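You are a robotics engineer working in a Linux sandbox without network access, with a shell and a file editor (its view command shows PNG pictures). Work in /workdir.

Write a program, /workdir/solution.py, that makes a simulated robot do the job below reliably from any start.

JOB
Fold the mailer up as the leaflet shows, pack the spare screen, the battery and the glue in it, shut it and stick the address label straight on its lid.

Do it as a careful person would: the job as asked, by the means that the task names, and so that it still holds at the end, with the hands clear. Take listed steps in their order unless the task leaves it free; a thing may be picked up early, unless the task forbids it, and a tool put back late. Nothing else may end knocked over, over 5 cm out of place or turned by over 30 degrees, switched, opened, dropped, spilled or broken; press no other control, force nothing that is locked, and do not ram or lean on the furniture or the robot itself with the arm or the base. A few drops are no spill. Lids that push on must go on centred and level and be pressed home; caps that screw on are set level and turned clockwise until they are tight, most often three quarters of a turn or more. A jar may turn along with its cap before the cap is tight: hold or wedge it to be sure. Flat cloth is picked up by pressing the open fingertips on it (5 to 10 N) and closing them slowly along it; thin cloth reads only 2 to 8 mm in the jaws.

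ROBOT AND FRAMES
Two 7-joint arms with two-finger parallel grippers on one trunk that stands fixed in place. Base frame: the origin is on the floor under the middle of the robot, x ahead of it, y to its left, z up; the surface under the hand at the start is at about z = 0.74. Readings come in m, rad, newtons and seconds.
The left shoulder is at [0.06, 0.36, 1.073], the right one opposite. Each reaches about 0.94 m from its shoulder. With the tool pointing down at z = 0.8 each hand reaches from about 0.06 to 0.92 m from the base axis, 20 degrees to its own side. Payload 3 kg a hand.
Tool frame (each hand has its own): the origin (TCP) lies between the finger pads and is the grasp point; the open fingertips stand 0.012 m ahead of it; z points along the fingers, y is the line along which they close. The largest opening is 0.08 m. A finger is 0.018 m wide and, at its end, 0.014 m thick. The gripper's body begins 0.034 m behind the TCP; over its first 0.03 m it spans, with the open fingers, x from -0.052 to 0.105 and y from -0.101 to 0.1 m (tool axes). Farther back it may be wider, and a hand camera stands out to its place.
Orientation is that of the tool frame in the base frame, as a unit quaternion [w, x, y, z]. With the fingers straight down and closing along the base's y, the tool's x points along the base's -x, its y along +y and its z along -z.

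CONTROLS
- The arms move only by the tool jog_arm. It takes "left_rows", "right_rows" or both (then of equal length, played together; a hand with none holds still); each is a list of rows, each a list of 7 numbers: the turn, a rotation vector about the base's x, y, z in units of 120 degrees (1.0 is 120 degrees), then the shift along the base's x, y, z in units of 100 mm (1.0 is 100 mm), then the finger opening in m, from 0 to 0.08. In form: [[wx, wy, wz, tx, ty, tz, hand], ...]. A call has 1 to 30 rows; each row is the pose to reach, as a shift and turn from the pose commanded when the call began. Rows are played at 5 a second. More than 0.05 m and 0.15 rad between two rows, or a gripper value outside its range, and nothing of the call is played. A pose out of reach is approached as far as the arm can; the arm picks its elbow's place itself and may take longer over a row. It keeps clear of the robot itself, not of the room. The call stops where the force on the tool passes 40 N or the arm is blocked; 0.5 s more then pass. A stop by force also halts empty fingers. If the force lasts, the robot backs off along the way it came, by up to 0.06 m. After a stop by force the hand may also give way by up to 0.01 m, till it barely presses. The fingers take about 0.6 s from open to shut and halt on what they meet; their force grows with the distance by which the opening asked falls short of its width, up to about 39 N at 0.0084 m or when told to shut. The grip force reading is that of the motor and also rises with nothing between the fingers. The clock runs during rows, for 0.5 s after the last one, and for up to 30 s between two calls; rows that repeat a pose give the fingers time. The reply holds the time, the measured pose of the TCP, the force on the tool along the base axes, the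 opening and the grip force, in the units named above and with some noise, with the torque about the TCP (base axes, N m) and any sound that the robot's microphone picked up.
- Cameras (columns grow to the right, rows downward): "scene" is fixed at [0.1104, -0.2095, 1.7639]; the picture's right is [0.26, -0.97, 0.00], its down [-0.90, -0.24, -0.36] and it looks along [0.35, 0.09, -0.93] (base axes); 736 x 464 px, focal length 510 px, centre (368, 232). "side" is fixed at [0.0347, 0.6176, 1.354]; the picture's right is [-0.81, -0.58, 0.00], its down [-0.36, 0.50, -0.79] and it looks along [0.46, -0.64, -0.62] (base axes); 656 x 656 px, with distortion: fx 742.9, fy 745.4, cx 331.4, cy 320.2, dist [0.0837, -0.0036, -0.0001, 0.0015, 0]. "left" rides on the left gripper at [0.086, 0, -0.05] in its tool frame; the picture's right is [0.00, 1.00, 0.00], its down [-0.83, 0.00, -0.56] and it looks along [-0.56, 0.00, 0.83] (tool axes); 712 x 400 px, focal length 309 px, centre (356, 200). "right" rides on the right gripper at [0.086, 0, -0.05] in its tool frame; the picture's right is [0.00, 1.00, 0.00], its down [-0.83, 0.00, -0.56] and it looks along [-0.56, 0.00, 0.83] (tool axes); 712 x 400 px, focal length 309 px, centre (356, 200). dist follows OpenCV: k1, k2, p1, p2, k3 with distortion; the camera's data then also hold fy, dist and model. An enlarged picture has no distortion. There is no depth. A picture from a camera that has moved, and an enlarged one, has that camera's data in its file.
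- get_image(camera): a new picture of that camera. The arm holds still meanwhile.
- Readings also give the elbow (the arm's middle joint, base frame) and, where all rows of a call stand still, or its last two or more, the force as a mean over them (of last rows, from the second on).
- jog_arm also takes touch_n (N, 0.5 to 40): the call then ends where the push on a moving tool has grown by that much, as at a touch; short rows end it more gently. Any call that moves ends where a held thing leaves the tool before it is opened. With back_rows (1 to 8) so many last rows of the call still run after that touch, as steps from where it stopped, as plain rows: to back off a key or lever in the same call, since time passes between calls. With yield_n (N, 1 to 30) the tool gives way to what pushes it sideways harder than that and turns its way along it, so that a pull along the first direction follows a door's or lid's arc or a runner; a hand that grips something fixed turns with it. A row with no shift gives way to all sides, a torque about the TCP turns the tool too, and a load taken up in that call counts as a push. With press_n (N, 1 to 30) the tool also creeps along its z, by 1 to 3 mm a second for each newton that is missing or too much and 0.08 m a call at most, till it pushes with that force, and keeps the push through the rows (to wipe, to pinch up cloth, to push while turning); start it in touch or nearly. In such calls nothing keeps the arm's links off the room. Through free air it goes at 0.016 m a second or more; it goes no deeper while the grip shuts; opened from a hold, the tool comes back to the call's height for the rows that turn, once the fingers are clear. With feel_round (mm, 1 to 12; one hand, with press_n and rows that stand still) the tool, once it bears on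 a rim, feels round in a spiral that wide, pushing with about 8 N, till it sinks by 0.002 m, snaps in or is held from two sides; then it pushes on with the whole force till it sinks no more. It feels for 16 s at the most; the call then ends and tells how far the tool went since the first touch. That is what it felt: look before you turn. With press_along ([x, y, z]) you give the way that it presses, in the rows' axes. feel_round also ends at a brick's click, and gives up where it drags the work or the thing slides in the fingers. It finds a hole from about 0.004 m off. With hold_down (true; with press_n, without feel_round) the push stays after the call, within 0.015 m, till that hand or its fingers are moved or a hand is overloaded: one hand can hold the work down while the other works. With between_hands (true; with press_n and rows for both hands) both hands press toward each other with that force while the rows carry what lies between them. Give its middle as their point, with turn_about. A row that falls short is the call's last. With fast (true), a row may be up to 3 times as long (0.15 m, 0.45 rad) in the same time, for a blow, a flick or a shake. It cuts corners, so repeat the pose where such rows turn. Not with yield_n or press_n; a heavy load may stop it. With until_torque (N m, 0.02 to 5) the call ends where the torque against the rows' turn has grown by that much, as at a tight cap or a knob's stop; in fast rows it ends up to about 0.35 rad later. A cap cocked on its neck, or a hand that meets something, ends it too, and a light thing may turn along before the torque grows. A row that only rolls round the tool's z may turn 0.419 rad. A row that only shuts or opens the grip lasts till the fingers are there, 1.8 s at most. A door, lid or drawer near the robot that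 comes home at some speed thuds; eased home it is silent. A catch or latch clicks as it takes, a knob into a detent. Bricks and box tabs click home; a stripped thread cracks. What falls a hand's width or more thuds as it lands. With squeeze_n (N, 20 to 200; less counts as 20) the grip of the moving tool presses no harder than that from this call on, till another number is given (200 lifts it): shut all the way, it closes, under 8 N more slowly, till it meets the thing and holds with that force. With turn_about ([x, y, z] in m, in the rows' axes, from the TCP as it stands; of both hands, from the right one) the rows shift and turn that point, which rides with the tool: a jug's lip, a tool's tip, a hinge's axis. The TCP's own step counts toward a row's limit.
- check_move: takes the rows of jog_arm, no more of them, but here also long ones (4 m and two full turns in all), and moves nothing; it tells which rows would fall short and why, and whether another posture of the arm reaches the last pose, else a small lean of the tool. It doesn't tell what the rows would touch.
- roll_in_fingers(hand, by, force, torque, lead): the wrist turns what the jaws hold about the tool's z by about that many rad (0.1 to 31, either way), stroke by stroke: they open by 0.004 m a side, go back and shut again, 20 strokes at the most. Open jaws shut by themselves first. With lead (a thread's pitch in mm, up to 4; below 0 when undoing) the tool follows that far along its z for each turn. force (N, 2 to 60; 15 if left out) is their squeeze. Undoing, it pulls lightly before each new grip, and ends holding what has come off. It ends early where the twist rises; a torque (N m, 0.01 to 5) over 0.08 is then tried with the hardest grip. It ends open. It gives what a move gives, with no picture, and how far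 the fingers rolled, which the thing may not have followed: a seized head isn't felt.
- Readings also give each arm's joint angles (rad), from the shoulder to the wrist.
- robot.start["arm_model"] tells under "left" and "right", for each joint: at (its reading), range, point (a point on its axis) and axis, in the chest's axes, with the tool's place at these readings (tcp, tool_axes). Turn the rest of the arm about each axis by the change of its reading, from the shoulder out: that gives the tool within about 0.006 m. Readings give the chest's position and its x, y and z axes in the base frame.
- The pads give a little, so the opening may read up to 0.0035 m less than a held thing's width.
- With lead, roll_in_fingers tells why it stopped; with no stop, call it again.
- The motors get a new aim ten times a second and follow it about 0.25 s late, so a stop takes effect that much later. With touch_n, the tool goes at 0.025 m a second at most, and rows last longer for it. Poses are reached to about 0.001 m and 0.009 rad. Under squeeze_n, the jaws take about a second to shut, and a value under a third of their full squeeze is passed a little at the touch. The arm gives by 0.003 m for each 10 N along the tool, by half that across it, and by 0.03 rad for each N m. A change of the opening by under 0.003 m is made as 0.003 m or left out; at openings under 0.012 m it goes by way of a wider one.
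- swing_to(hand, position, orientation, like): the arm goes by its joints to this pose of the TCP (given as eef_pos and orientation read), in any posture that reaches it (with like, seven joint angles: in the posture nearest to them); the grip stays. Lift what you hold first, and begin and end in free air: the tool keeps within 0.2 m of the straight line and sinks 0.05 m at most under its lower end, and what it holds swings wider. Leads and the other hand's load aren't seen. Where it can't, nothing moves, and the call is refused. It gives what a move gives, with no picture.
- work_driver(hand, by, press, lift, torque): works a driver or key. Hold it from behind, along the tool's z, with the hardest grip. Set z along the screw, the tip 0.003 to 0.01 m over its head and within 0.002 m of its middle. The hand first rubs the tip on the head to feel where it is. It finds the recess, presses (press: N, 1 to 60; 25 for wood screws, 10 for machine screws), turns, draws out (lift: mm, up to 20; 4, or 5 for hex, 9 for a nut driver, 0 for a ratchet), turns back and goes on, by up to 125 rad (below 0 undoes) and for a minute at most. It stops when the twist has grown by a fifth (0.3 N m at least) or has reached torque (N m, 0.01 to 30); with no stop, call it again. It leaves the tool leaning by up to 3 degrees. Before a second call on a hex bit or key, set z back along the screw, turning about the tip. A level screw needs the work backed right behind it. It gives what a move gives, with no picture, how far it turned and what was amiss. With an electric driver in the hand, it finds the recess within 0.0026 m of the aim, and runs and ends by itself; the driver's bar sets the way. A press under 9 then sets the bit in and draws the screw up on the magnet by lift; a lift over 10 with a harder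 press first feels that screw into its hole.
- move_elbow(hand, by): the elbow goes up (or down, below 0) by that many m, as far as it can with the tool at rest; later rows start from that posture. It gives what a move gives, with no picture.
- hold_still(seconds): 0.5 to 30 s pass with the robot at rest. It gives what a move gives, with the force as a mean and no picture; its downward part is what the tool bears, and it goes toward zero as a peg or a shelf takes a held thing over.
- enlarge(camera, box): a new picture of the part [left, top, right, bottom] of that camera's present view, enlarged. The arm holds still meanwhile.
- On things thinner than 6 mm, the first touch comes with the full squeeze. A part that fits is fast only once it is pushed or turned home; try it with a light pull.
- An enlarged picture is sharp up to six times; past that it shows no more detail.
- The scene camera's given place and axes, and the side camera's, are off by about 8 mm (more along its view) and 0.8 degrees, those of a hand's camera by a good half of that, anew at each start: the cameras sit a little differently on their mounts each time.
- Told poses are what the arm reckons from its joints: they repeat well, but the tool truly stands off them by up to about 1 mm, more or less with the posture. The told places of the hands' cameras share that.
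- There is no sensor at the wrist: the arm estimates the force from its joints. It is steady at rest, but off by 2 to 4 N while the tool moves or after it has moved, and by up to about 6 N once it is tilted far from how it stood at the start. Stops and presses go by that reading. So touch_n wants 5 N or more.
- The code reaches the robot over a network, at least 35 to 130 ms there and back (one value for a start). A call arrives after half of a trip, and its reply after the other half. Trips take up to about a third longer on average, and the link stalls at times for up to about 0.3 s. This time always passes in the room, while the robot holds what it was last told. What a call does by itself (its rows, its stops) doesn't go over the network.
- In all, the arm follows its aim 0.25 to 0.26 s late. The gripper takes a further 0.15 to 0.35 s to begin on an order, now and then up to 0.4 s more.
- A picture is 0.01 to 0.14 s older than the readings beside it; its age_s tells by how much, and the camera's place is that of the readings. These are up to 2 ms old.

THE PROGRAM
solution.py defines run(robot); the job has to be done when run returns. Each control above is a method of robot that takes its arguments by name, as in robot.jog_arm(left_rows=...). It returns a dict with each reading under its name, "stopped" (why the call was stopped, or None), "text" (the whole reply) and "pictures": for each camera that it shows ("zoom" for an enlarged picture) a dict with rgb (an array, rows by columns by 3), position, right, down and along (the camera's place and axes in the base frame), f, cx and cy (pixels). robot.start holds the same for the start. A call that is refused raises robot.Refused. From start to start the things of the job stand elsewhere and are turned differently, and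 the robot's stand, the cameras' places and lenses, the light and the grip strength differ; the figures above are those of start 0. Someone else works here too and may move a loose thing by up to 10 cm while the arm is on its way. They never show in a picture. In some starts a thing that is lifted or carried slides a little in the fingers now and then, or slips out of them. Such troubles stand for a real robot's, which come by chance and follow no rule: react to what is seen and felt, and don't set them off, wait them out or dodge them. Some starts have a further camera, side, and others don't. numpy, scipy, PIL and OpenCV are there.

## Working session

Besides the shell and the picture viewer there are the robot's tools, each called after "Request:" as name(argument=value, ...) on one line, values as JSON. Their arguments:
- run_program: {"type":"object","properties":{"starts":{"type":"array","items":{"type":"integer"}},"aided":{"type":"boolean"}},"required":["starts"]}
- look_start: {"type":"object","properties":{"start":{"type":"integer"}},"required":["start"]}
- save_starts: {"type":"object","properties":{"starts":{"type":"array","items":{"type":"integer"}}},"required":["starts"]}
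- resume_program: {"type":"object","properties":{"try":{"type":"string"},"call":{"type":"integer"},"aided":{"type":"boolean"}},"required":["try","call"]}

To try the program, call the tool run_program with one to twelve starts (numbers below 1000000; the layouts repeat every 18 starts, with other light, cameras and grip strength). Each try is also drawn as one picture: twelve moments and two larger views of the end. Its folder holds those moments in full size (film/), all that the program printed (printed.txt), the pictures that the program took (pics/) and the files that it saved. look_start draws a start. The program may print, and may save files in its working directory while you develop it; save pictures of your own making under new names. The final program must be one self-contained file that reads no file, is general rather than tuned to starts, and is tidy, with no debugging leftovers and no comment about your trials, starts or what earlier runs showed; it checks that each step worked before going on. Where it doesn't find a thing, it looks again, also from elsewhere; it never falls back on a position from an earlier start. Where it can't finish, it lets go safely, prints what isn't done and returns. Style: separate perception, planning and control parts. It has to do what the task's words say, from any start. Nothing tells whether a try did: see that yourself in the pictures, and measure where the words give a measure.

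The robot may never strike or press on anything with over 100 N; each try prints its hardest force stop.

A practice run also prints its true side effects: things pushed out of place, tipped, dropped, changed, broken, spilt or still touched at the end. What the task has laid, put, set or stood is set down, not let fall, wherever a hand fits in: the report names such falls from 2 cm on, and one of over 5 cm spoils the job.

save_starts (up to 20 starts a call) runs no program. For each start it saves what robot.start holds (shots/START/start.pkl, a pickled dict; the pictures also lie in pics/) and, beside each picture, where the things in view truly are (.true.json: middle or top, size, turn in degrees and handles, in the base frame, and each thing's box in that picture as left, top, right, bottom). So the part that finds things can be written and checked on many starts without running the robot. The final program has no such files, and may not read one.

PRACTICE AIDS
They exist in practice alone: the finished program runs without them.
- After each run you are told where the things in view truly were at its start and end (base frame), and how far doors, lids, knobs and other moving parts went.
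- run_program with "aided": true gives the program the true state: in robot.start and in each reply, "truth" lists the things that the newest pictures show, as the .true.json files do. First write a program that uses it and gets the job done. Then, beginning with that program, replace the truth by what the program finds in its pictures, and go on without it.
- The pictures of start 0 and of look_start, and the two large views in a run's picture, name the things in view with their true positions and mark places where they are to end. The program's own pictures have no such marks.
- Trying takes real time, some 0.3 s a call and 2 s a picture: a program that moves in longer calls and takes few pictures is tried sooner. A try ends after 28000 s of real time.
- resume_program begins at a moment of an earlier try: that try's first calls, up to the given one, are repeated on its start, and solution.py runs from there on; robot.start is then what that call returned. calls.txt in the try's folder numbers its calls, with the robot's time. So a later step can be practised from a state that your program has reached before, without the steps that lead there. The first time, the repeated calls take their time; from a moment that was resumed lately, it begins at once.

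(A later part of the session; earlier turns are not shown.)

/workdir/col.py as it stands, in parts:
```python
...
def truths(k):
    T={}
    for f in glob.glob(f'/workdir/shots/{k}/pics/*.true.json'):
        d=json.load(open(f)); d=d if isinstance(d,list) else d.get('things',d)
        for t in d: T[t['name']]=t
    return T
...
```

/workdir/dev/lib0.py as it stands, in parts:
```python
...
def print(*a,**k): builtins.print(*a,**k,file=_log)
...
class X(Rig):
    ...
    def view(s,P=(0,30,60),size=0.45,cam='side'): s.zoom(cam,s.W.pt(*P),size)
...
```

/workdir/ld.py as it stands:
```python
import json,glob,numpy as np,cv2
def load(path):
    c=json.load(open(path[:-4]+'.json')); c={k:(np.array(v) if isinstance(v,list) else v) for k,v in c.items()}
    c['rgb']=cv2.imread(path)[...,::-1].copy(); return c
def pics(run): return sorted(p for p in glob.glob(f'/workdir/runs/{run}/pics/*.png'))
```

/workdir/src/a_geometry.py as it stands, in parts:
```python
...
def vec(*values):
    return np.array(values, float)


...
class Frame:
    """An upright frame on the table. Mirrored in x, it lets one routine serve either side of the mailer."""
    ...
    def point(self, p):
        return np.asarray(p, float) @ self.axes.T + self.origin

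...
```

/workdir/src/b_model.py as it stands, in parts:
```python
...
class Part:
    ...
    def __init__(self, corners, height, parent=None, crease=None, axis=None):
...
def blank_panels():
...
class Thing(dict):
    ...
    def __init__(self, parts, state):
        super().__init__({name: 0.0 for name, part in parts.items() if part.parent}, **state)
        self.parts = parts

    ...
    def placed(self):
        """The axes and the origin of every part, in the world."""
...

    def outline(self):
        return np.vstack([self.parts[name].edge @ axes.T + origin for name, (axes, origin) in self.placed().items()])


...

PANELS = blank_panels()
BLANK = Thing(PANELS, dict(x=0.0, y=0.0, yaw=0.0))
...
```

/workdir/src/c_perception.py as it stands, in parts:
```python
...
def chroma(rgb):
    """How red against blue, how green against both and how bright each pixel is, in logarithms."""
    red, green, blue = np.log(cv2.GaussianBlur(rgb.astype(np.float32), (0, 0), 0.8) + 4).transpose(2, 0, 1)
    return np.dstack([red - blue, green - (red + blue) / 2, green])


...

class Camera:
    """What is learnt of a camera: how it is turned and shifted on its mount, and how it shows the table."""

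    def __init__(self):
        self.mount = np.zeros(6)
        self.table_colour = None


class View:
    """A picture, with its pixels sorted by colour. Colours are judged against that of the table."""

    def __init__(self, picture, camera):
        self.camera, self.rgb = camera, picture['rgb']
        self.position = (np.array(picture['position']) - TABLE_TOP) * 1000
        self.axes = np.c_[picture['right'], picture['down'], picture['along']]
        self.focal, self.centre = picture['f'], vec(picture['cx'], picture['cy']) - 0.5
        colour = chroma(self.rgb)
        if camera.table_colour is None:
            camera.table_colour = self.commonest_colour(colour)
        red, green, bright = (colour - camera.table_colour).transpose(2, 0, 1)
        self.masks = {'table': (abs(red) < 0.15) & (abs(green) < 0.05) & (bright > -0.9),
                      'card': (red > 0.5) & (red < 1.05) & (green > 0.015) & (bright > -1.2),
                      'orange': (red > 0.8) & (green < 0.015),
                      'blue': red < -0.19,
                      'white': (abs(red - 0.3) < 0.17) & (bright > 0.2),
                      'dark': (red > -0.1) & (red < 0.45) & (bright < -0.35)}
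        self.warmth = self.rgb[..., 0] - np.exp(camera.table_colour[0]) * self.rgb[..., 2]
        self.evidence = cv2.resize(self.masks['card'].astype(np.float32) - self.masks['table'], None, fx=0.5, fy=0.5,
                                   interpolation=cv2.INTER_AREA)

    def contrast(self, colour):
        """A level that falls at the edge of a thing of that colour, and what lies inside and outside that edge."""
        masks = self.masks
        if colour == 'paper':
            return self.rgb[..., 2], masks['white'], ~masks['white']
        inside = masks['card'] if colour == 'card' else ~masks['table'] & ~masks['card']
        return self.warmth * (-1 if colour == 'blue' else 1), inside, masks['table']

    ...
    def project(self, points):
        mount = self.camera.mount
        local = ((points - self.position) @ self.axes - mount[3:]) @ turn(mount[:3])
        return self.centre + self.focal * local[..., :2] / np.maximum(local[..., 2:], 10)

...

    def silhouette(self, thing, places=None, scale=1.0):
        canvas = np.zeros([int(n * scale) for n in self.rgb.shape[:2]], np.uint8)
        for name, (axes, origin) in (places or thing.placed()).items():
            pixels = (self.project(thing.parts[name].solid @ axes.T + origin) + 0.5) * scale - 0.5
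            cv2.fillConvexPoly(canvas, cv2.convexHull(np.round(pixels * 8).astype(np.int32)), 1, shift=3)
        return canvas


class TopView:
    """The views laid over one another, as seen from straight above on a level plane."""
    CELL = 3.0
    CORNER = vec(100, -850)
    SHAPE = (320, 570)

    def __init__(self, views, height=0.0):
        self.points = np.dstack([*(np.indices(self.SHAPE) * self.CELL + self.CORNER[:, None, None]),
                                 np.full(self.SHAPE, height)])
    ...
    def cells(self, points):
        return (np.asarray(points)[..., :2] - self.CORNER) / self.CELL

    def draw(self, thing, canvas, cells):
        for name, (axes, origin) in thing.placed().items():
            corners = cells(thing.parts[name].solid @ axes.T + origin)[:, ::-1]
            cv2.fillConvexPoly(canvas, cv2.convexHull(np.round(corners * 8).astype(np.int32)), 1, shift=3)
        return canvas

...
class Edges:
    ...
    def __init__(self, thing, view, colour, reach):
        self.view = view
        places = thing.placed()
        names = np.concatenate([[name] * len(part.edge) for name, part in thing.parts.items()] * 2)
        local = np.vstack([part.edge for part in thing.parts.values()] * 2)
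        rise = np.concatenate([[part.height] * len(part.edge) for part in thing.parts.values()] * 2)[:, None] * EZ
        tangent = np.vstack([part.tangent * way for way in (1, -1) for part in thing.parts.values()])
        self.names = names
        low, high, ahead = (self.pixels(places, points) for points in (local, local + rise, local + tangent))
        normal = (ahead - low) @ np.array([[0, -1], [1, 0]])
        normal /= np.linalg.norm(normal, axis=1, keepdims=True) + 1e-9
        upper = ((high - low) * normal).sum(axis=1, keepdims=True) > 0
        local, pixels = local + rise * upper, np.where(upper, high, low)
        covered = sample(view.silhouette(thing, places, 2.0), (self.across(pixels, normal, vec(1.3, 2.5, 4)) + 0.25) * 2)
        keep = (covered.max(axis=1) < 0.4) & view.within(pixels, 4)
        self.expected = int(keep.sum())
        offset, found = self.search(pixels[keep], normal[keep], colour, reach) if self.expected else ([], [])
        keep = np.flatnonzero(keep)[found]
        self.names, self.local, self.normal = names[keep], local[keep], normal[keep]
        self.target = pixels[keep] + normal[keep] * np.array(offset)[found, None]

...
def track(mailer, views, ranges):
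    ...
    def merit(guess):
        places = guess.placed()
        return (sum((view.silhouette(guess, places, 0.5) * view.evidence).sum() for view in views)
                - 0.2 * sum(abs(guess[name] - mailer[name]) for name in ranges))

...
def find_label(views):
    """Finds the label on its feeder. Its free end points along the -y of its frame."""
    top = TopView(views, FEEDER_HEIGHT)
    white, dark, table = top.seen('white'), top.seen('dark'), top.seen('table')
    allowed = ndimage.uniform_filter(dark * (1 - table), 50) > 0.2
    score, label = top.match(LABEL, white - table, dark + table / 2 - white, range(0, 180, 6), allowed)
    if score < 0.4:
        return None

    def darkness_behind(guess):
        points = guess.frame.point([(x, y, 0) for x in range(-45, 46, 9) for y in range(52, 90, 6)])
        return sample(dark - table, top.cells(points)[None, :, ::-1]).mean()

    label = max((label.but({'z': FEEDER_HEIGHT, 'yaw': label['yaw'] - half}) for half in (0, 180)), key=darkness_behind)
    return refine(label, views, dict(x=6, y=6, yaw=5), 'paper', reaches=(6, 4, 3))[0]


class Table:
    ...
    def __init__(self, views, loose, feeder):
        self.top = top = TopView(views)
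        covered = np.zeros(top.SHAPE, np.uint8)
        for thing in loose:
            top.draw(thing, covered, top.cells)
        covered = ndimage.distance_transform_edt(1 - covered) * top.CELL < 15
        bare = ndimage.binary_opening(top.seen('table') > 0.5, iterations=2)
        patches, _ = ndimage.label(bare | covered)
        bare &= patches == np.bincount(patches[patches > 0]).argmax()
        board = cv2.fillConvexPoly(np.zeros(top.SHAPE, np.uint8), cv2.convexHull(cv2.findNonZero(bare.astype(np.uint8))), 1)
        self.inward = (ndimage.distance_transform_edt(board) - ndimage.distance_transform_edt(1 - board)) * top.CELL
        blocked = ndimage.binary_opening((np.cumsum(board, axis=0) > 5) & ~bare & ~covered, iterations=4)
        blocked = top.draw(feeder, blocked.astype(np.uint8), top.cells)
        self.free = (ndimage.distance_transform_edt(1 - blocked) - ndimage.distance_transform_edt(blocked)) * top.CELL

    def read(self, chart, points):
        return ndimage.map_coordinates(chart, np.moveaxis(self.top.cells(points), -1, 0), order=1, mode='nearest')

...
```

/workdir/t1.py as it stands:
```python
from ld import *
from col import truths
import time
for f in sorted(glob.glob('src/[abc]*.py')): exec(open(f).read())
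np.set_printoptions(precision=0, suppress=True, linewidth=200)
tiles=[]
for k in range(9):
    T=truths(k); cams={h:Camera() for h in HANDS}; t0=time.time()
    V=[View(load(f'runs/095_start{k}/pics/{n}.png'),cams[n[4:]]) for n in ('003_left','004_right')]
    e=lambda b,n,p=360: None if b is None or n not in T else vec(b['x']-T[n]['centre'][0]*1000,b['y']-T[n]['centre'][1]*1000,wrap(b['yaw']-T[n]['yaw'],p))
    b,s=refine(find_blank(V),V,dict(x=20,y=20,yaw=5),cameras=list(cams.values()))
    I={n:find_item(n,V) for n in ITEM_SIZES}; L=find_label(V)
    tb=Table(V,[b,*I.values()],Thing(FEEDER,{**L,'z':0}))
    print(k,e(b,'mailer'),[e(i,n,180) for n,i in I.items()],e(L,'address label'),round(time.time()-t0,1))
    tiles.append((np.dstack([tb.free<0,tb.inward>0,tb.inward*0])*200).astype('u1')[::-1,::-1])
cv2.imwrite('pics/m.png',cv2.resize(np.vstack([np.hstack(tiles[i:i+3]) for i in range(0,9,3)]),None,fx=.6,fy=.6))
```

View /workdir/pics/m.png

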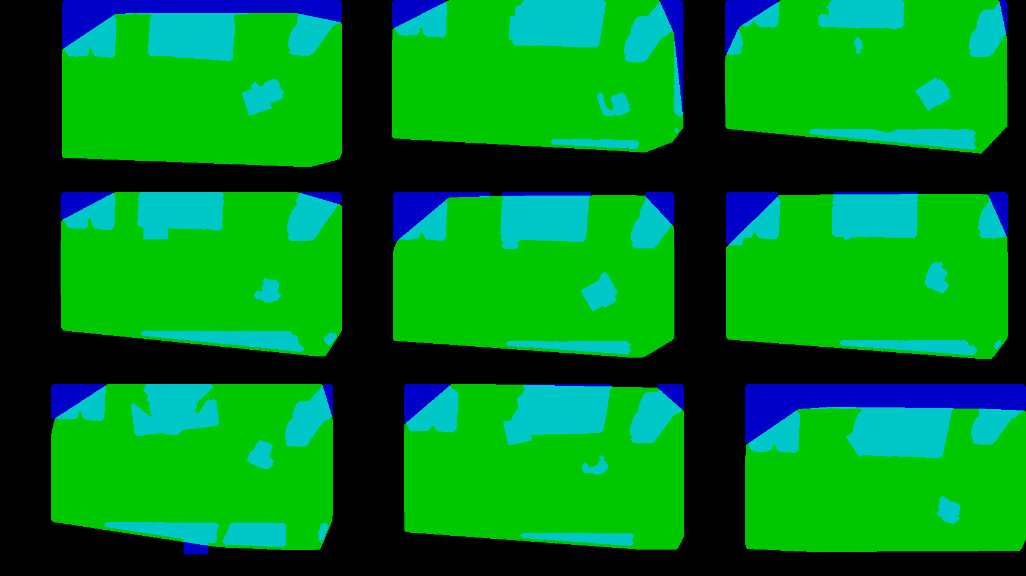

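```bash
cd /workdir; cat > cls.py <<'EOF'
def classes(v):
    o=np.zeros_like(v.rgb)+60
    for n,c in (('dark',(0,0,0)),('table',(0,120,0)),('card',(200,160,0)),('orange',(255,0,0)),('blue',(0,0,255)),('white',(255,255,255))): o[v.masks[n]]=c
    return o
EOF
cat > t2.py <<'EOF'
from ld import *
for f in sorted(glob.glob('src/[abc]*.py'))+['cls.py']: exec(open(f).read())
np.set_printoptions(precision=2, suppress=True, linewidth=200)
rows=[]
for k in (1,6):
    v=View(load(f'runs/095_start{k}/pics/004_right.png'),Camera()); rows.append(np.hstack([v.rgb,classes(v)]))
    c=chroma(v.rgb)-v.camera.table_colour
    T=__import__('col').truths(k)['address label']; F=Frame(T['centre'][0]*1000,T['centre'][1]*1000,T['yaw'])
    for n,P in (('feeder',F.point((0,75,75))),('feeder2',F.point((48,30,75))),('wall',vec(280,-650,0)),('table',vec(450,-700,0)),('table',vec(750,-300,0))):
        u,w=v.project(P).astype(int); print(n,c[w-2:w+3,u-2:u+3].mean((0,1)))
cv2.imwrite('pics/m.png',np.vstack(rows)[...,::-1])
EOF
python3 t2.py
```

```text
feeder [ 0.13  0.   -0.63]
feeder2 [ 0.09  0.   -0.68]
wall [ 0.15 -0.   -0.4 ]
table [-0.07 -0.   -0.21]
table [-0.04  0.   -0.08]
feeder [ 0.12 -0.01 -0.58]
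feeder2 [ 0.12 -0.01 -0.61]
wall [ 0.12 -0.01 -0.49]
table [-0.08 -0.   -0.19]
table [-0.02  0.01 -0.07]
```

View /workdir/pics/m.png

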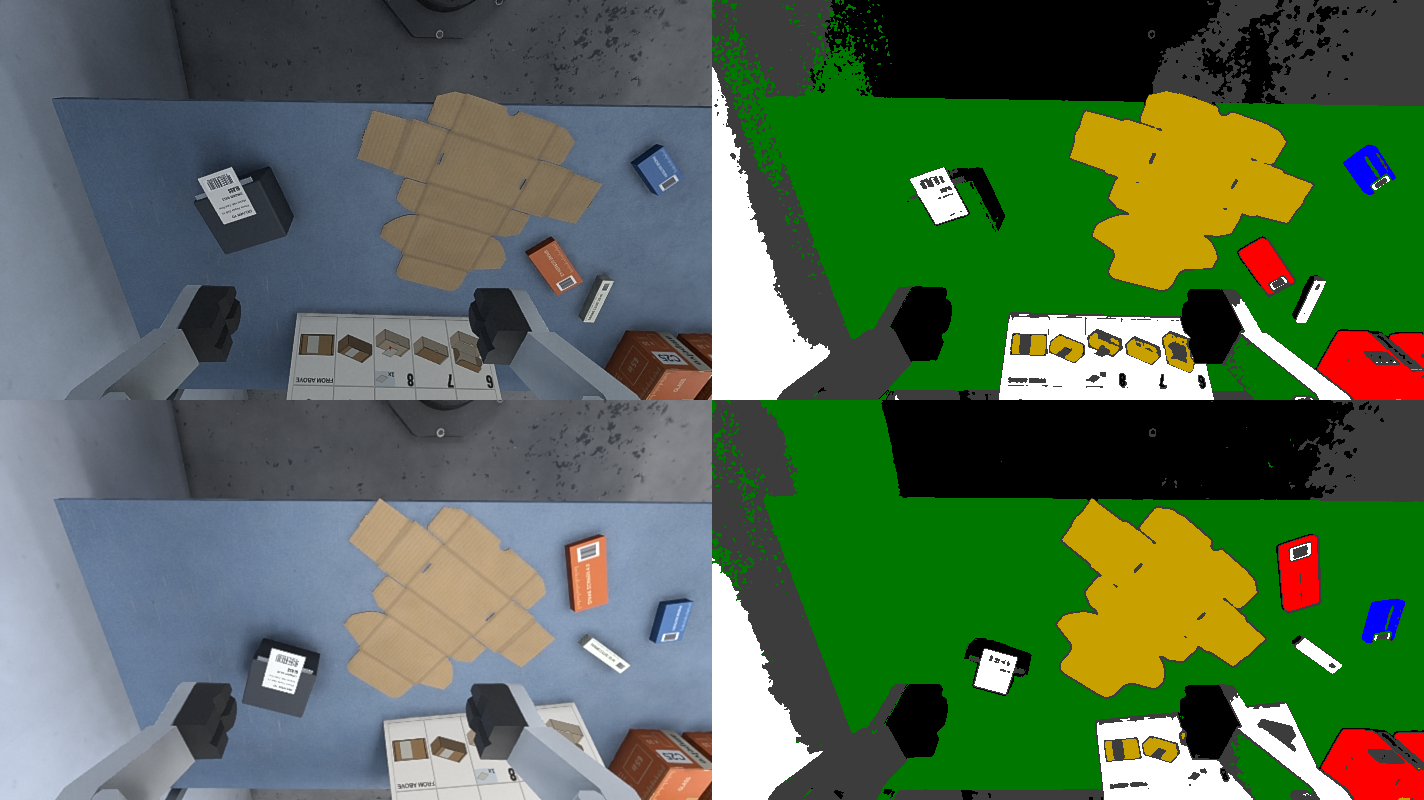

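```bash
cd /workdir; python3 - <<'EOF'
p='src/c_perception.py'; s=open(p).read()
s=s.replace('''    def __init__(self, picture, camera):
        self.camera, self.rgb''','''    def __init__(self, picture, camera, hand):
        self.camera, self.rgb''')
s=s.replace('''"""A picture, with its pixels sorted by colour. Colours are judged against that of the table."""''','''"""A hand's picture, with its pixels sorted by colour. Colours are judged against that of the table."""''')
a=s.index("        self.masks = {'table'"); b=s.index("        self.warmth =")
s=s[:a]+'''        table = (red > -0.17) & (red < 0.13 + 0.3 * np.minimum(bright, 0)) & (abs(green) < 0.05)
        masks = {'table': table,
                 'card': (red > 0.5) & (red < 1.05) & (green > 0.015) & (bright > -1.2),
                 'orange': (red > 0.8) & (green < 0.015),
                 'blue': red < -0.19,
                 'white': (abs(red - 0.3) < 0.17) & (bright > 0.2),
                 'dark': (red > -0.1) & (red < 0.45) & (bright < -0.35) & ~table}
        self.clear = self.cover(fingers(hand)) == 0
        self.masks = {name: mask & self.clear for name, mask in masks.items()}
'''+s[b:]
s=s.replace("return self.rgb[..., 2], masks['white'], ~masks['white']","return self.rgb[..., 2], masks['white'], ~masks['white'] & self.clear")
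s=s.replace("else ~masks['table'] & ~masks['card']","else ~masks['table'] & ~masks['card'] & self.clear")
a=s.index("    def silhouette(self"); b=s.index("class TopView")
s=s[:a]+'''    def cover(self, solids, scale=1.0):
        """The pixels that convex solids cover."""
        canvas = np.zeros([int(n * scale) for n in self.rgb.shape[:2]], np.uint8)
        for corners in solids:
            fill_hull(canvas, (self.project(corners) + 0.5) * scale - 0.5)
        return canvas


'''+s[b:]
s=s.replace('''class Camera:''','''def fill_hull(canvas, pixels):
    return cv2.fillConvexPoly(canvas, cv2.convexHull(np.round(pixels * 8).astype(np.int32)), 1, shift=3)


class Camera:''')
s=s.replace('''        for name, (axes, origin) in thing.placed().items():
            corners = cells(thing.parts[name].solid @ axes.T + origin)[:, ::-1]
            cv2.fillConvexPoly(canvas, cv2.convexHull(np.round(corners * 8).astype(np.int32)), 1, shift=3)
''','''        for corners in thing.solids():
            fill_hull(canvas, cells(corners)[:, ::-1])
''')
s=s.replace("view.silhouette(thing, places, 2.0)","view.cover(thing.solids(), 2.0)")
s=s.replace("""        places = guess.placed()
        return (sum((view.silhouette(guess, places, 0.5)""","""        solids = guess.solids()
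        return (sum((view.cover(solids, 0.5)""")
s=s.replace("board = cv2.fillConvexPoly(np.zeros(top.SHAPE, np.uint8), cv2.convexHull(cv2.findNonZero(bare.astype(np.uint8))), 1)","board = fill_hull(np.zeros(top.SHAPE, np.uint8), np.argwhere(bare)[:, ::-1])")
s=s.replace("dark + table / 2 - white","dark - white")
s=s.replace("allowed = ndimage.uniform_filter(dark * (1 - table), 50) > 0.2","allowed = ndimage.uniform_filter(table, 80) > 0.4")
open(p,'w').write(s)
p='src/b_model.py'; s=open(p).read()
s=s.replace('''    def outline(self):''','''    def solids(self):
        return [self.parts[name].solid @ axes.T + origin for name, (axes, origin) in self.placed().items()]

    def outline(self):''')
s=s.replace('''PANELS = blank_panels()''','''def fingers(hand):
    """The corners of two solids that amply hold the fingers of a hand."""
    corners = np.array([(x, hand.opening / 2 + y, z) for x in (-14, 14) for y, z in ((-4, 4), (19, 4), (-4, -46), (34, -46))])
    return [hand.tip + (corners * (1, side, 1)) @ hand.axes.T for side in (1, -1)]


PANELS = blank_panels()''')
open(p,'w').write(s)
EOF
cat >> ld.py <<'EOF'
def hand_of(c,op=80):
    M=np.c_[[0,1,0],[-0.827,0,-0.562],[-0.562,0,0.827]]; R=np.c_[c['right'],c['down'],c['along']]@M.T
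    return (c['position']-[0,0,0.74])*1000+R@np.array([-86,0,62.]),R,op
EOF
sed -i "s|V=\[View.*|V=[View(c:=load(f'runs/095_start{k}/pics/{n}.png'),cams[n[4:]],Pose(*hand_of(c))) for n in ('003_left','004_right')]|" t1.py; python3 t1.py
```

```text
0 [ 0. -2. -0.] [array([ 3., -1.,  0.]), array([ 2.,  0., -0.]), array([ 2., -2.,  0.])] [ 1. -4. -0.] 4.7
1 [-0.  3. -1.] [array([ 3.,  4., -1.]), array([ 2.,  5., -0.]), array([ 5.,  3., -0.])] [-4.  2. -1.] 4.5
2 [ 2. -1.  0.] [array([ 2., -0., -0.]), array([ 5., -2.,  0.]), array([5., 1., 1.])] [ 2. -2.  1.] 4.6
3 [ 2.  1. -0.] [array([ 1.,  1., -1.]), array([ 2.,  2., -0.]), array([-0.,  2.,  1.])] [-0. -0. -0.] 4.5
4 [-1.  1.  0.] [array([-1.,  3., -0.]), array([-1.,  4.,  0.]), array([-0.,  3.,  0.])] [ 0. -1.  0.] 4.8
5 [ 4. -3. -0.] [array([ 3., -2.,  0.]), array([ 3., -1., -0.]), array([ 4., -2., -0.])] [ 3. -4. -0.] 4.7
6 [ 2.  0. -1.] [array([4., 1., 0.]), array([ 5.,  2., -0.]), array([ 5.,  0., -1.])] [ 0. -1. -0.] 4.7
7 [-2. -2.  0.] [array([ 1., -0.,  0.]), array([-1., -0.,  0.]), array([ 1.,  0., -1.])] [-2. -3. -0.] 4.6
8 [-4. -3.  0.] [array([-5., -0., -0.]), array([-4., -1.,  0.]), array([-3., -1., -0.])] [-3. -3. -0.] 4.7
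```

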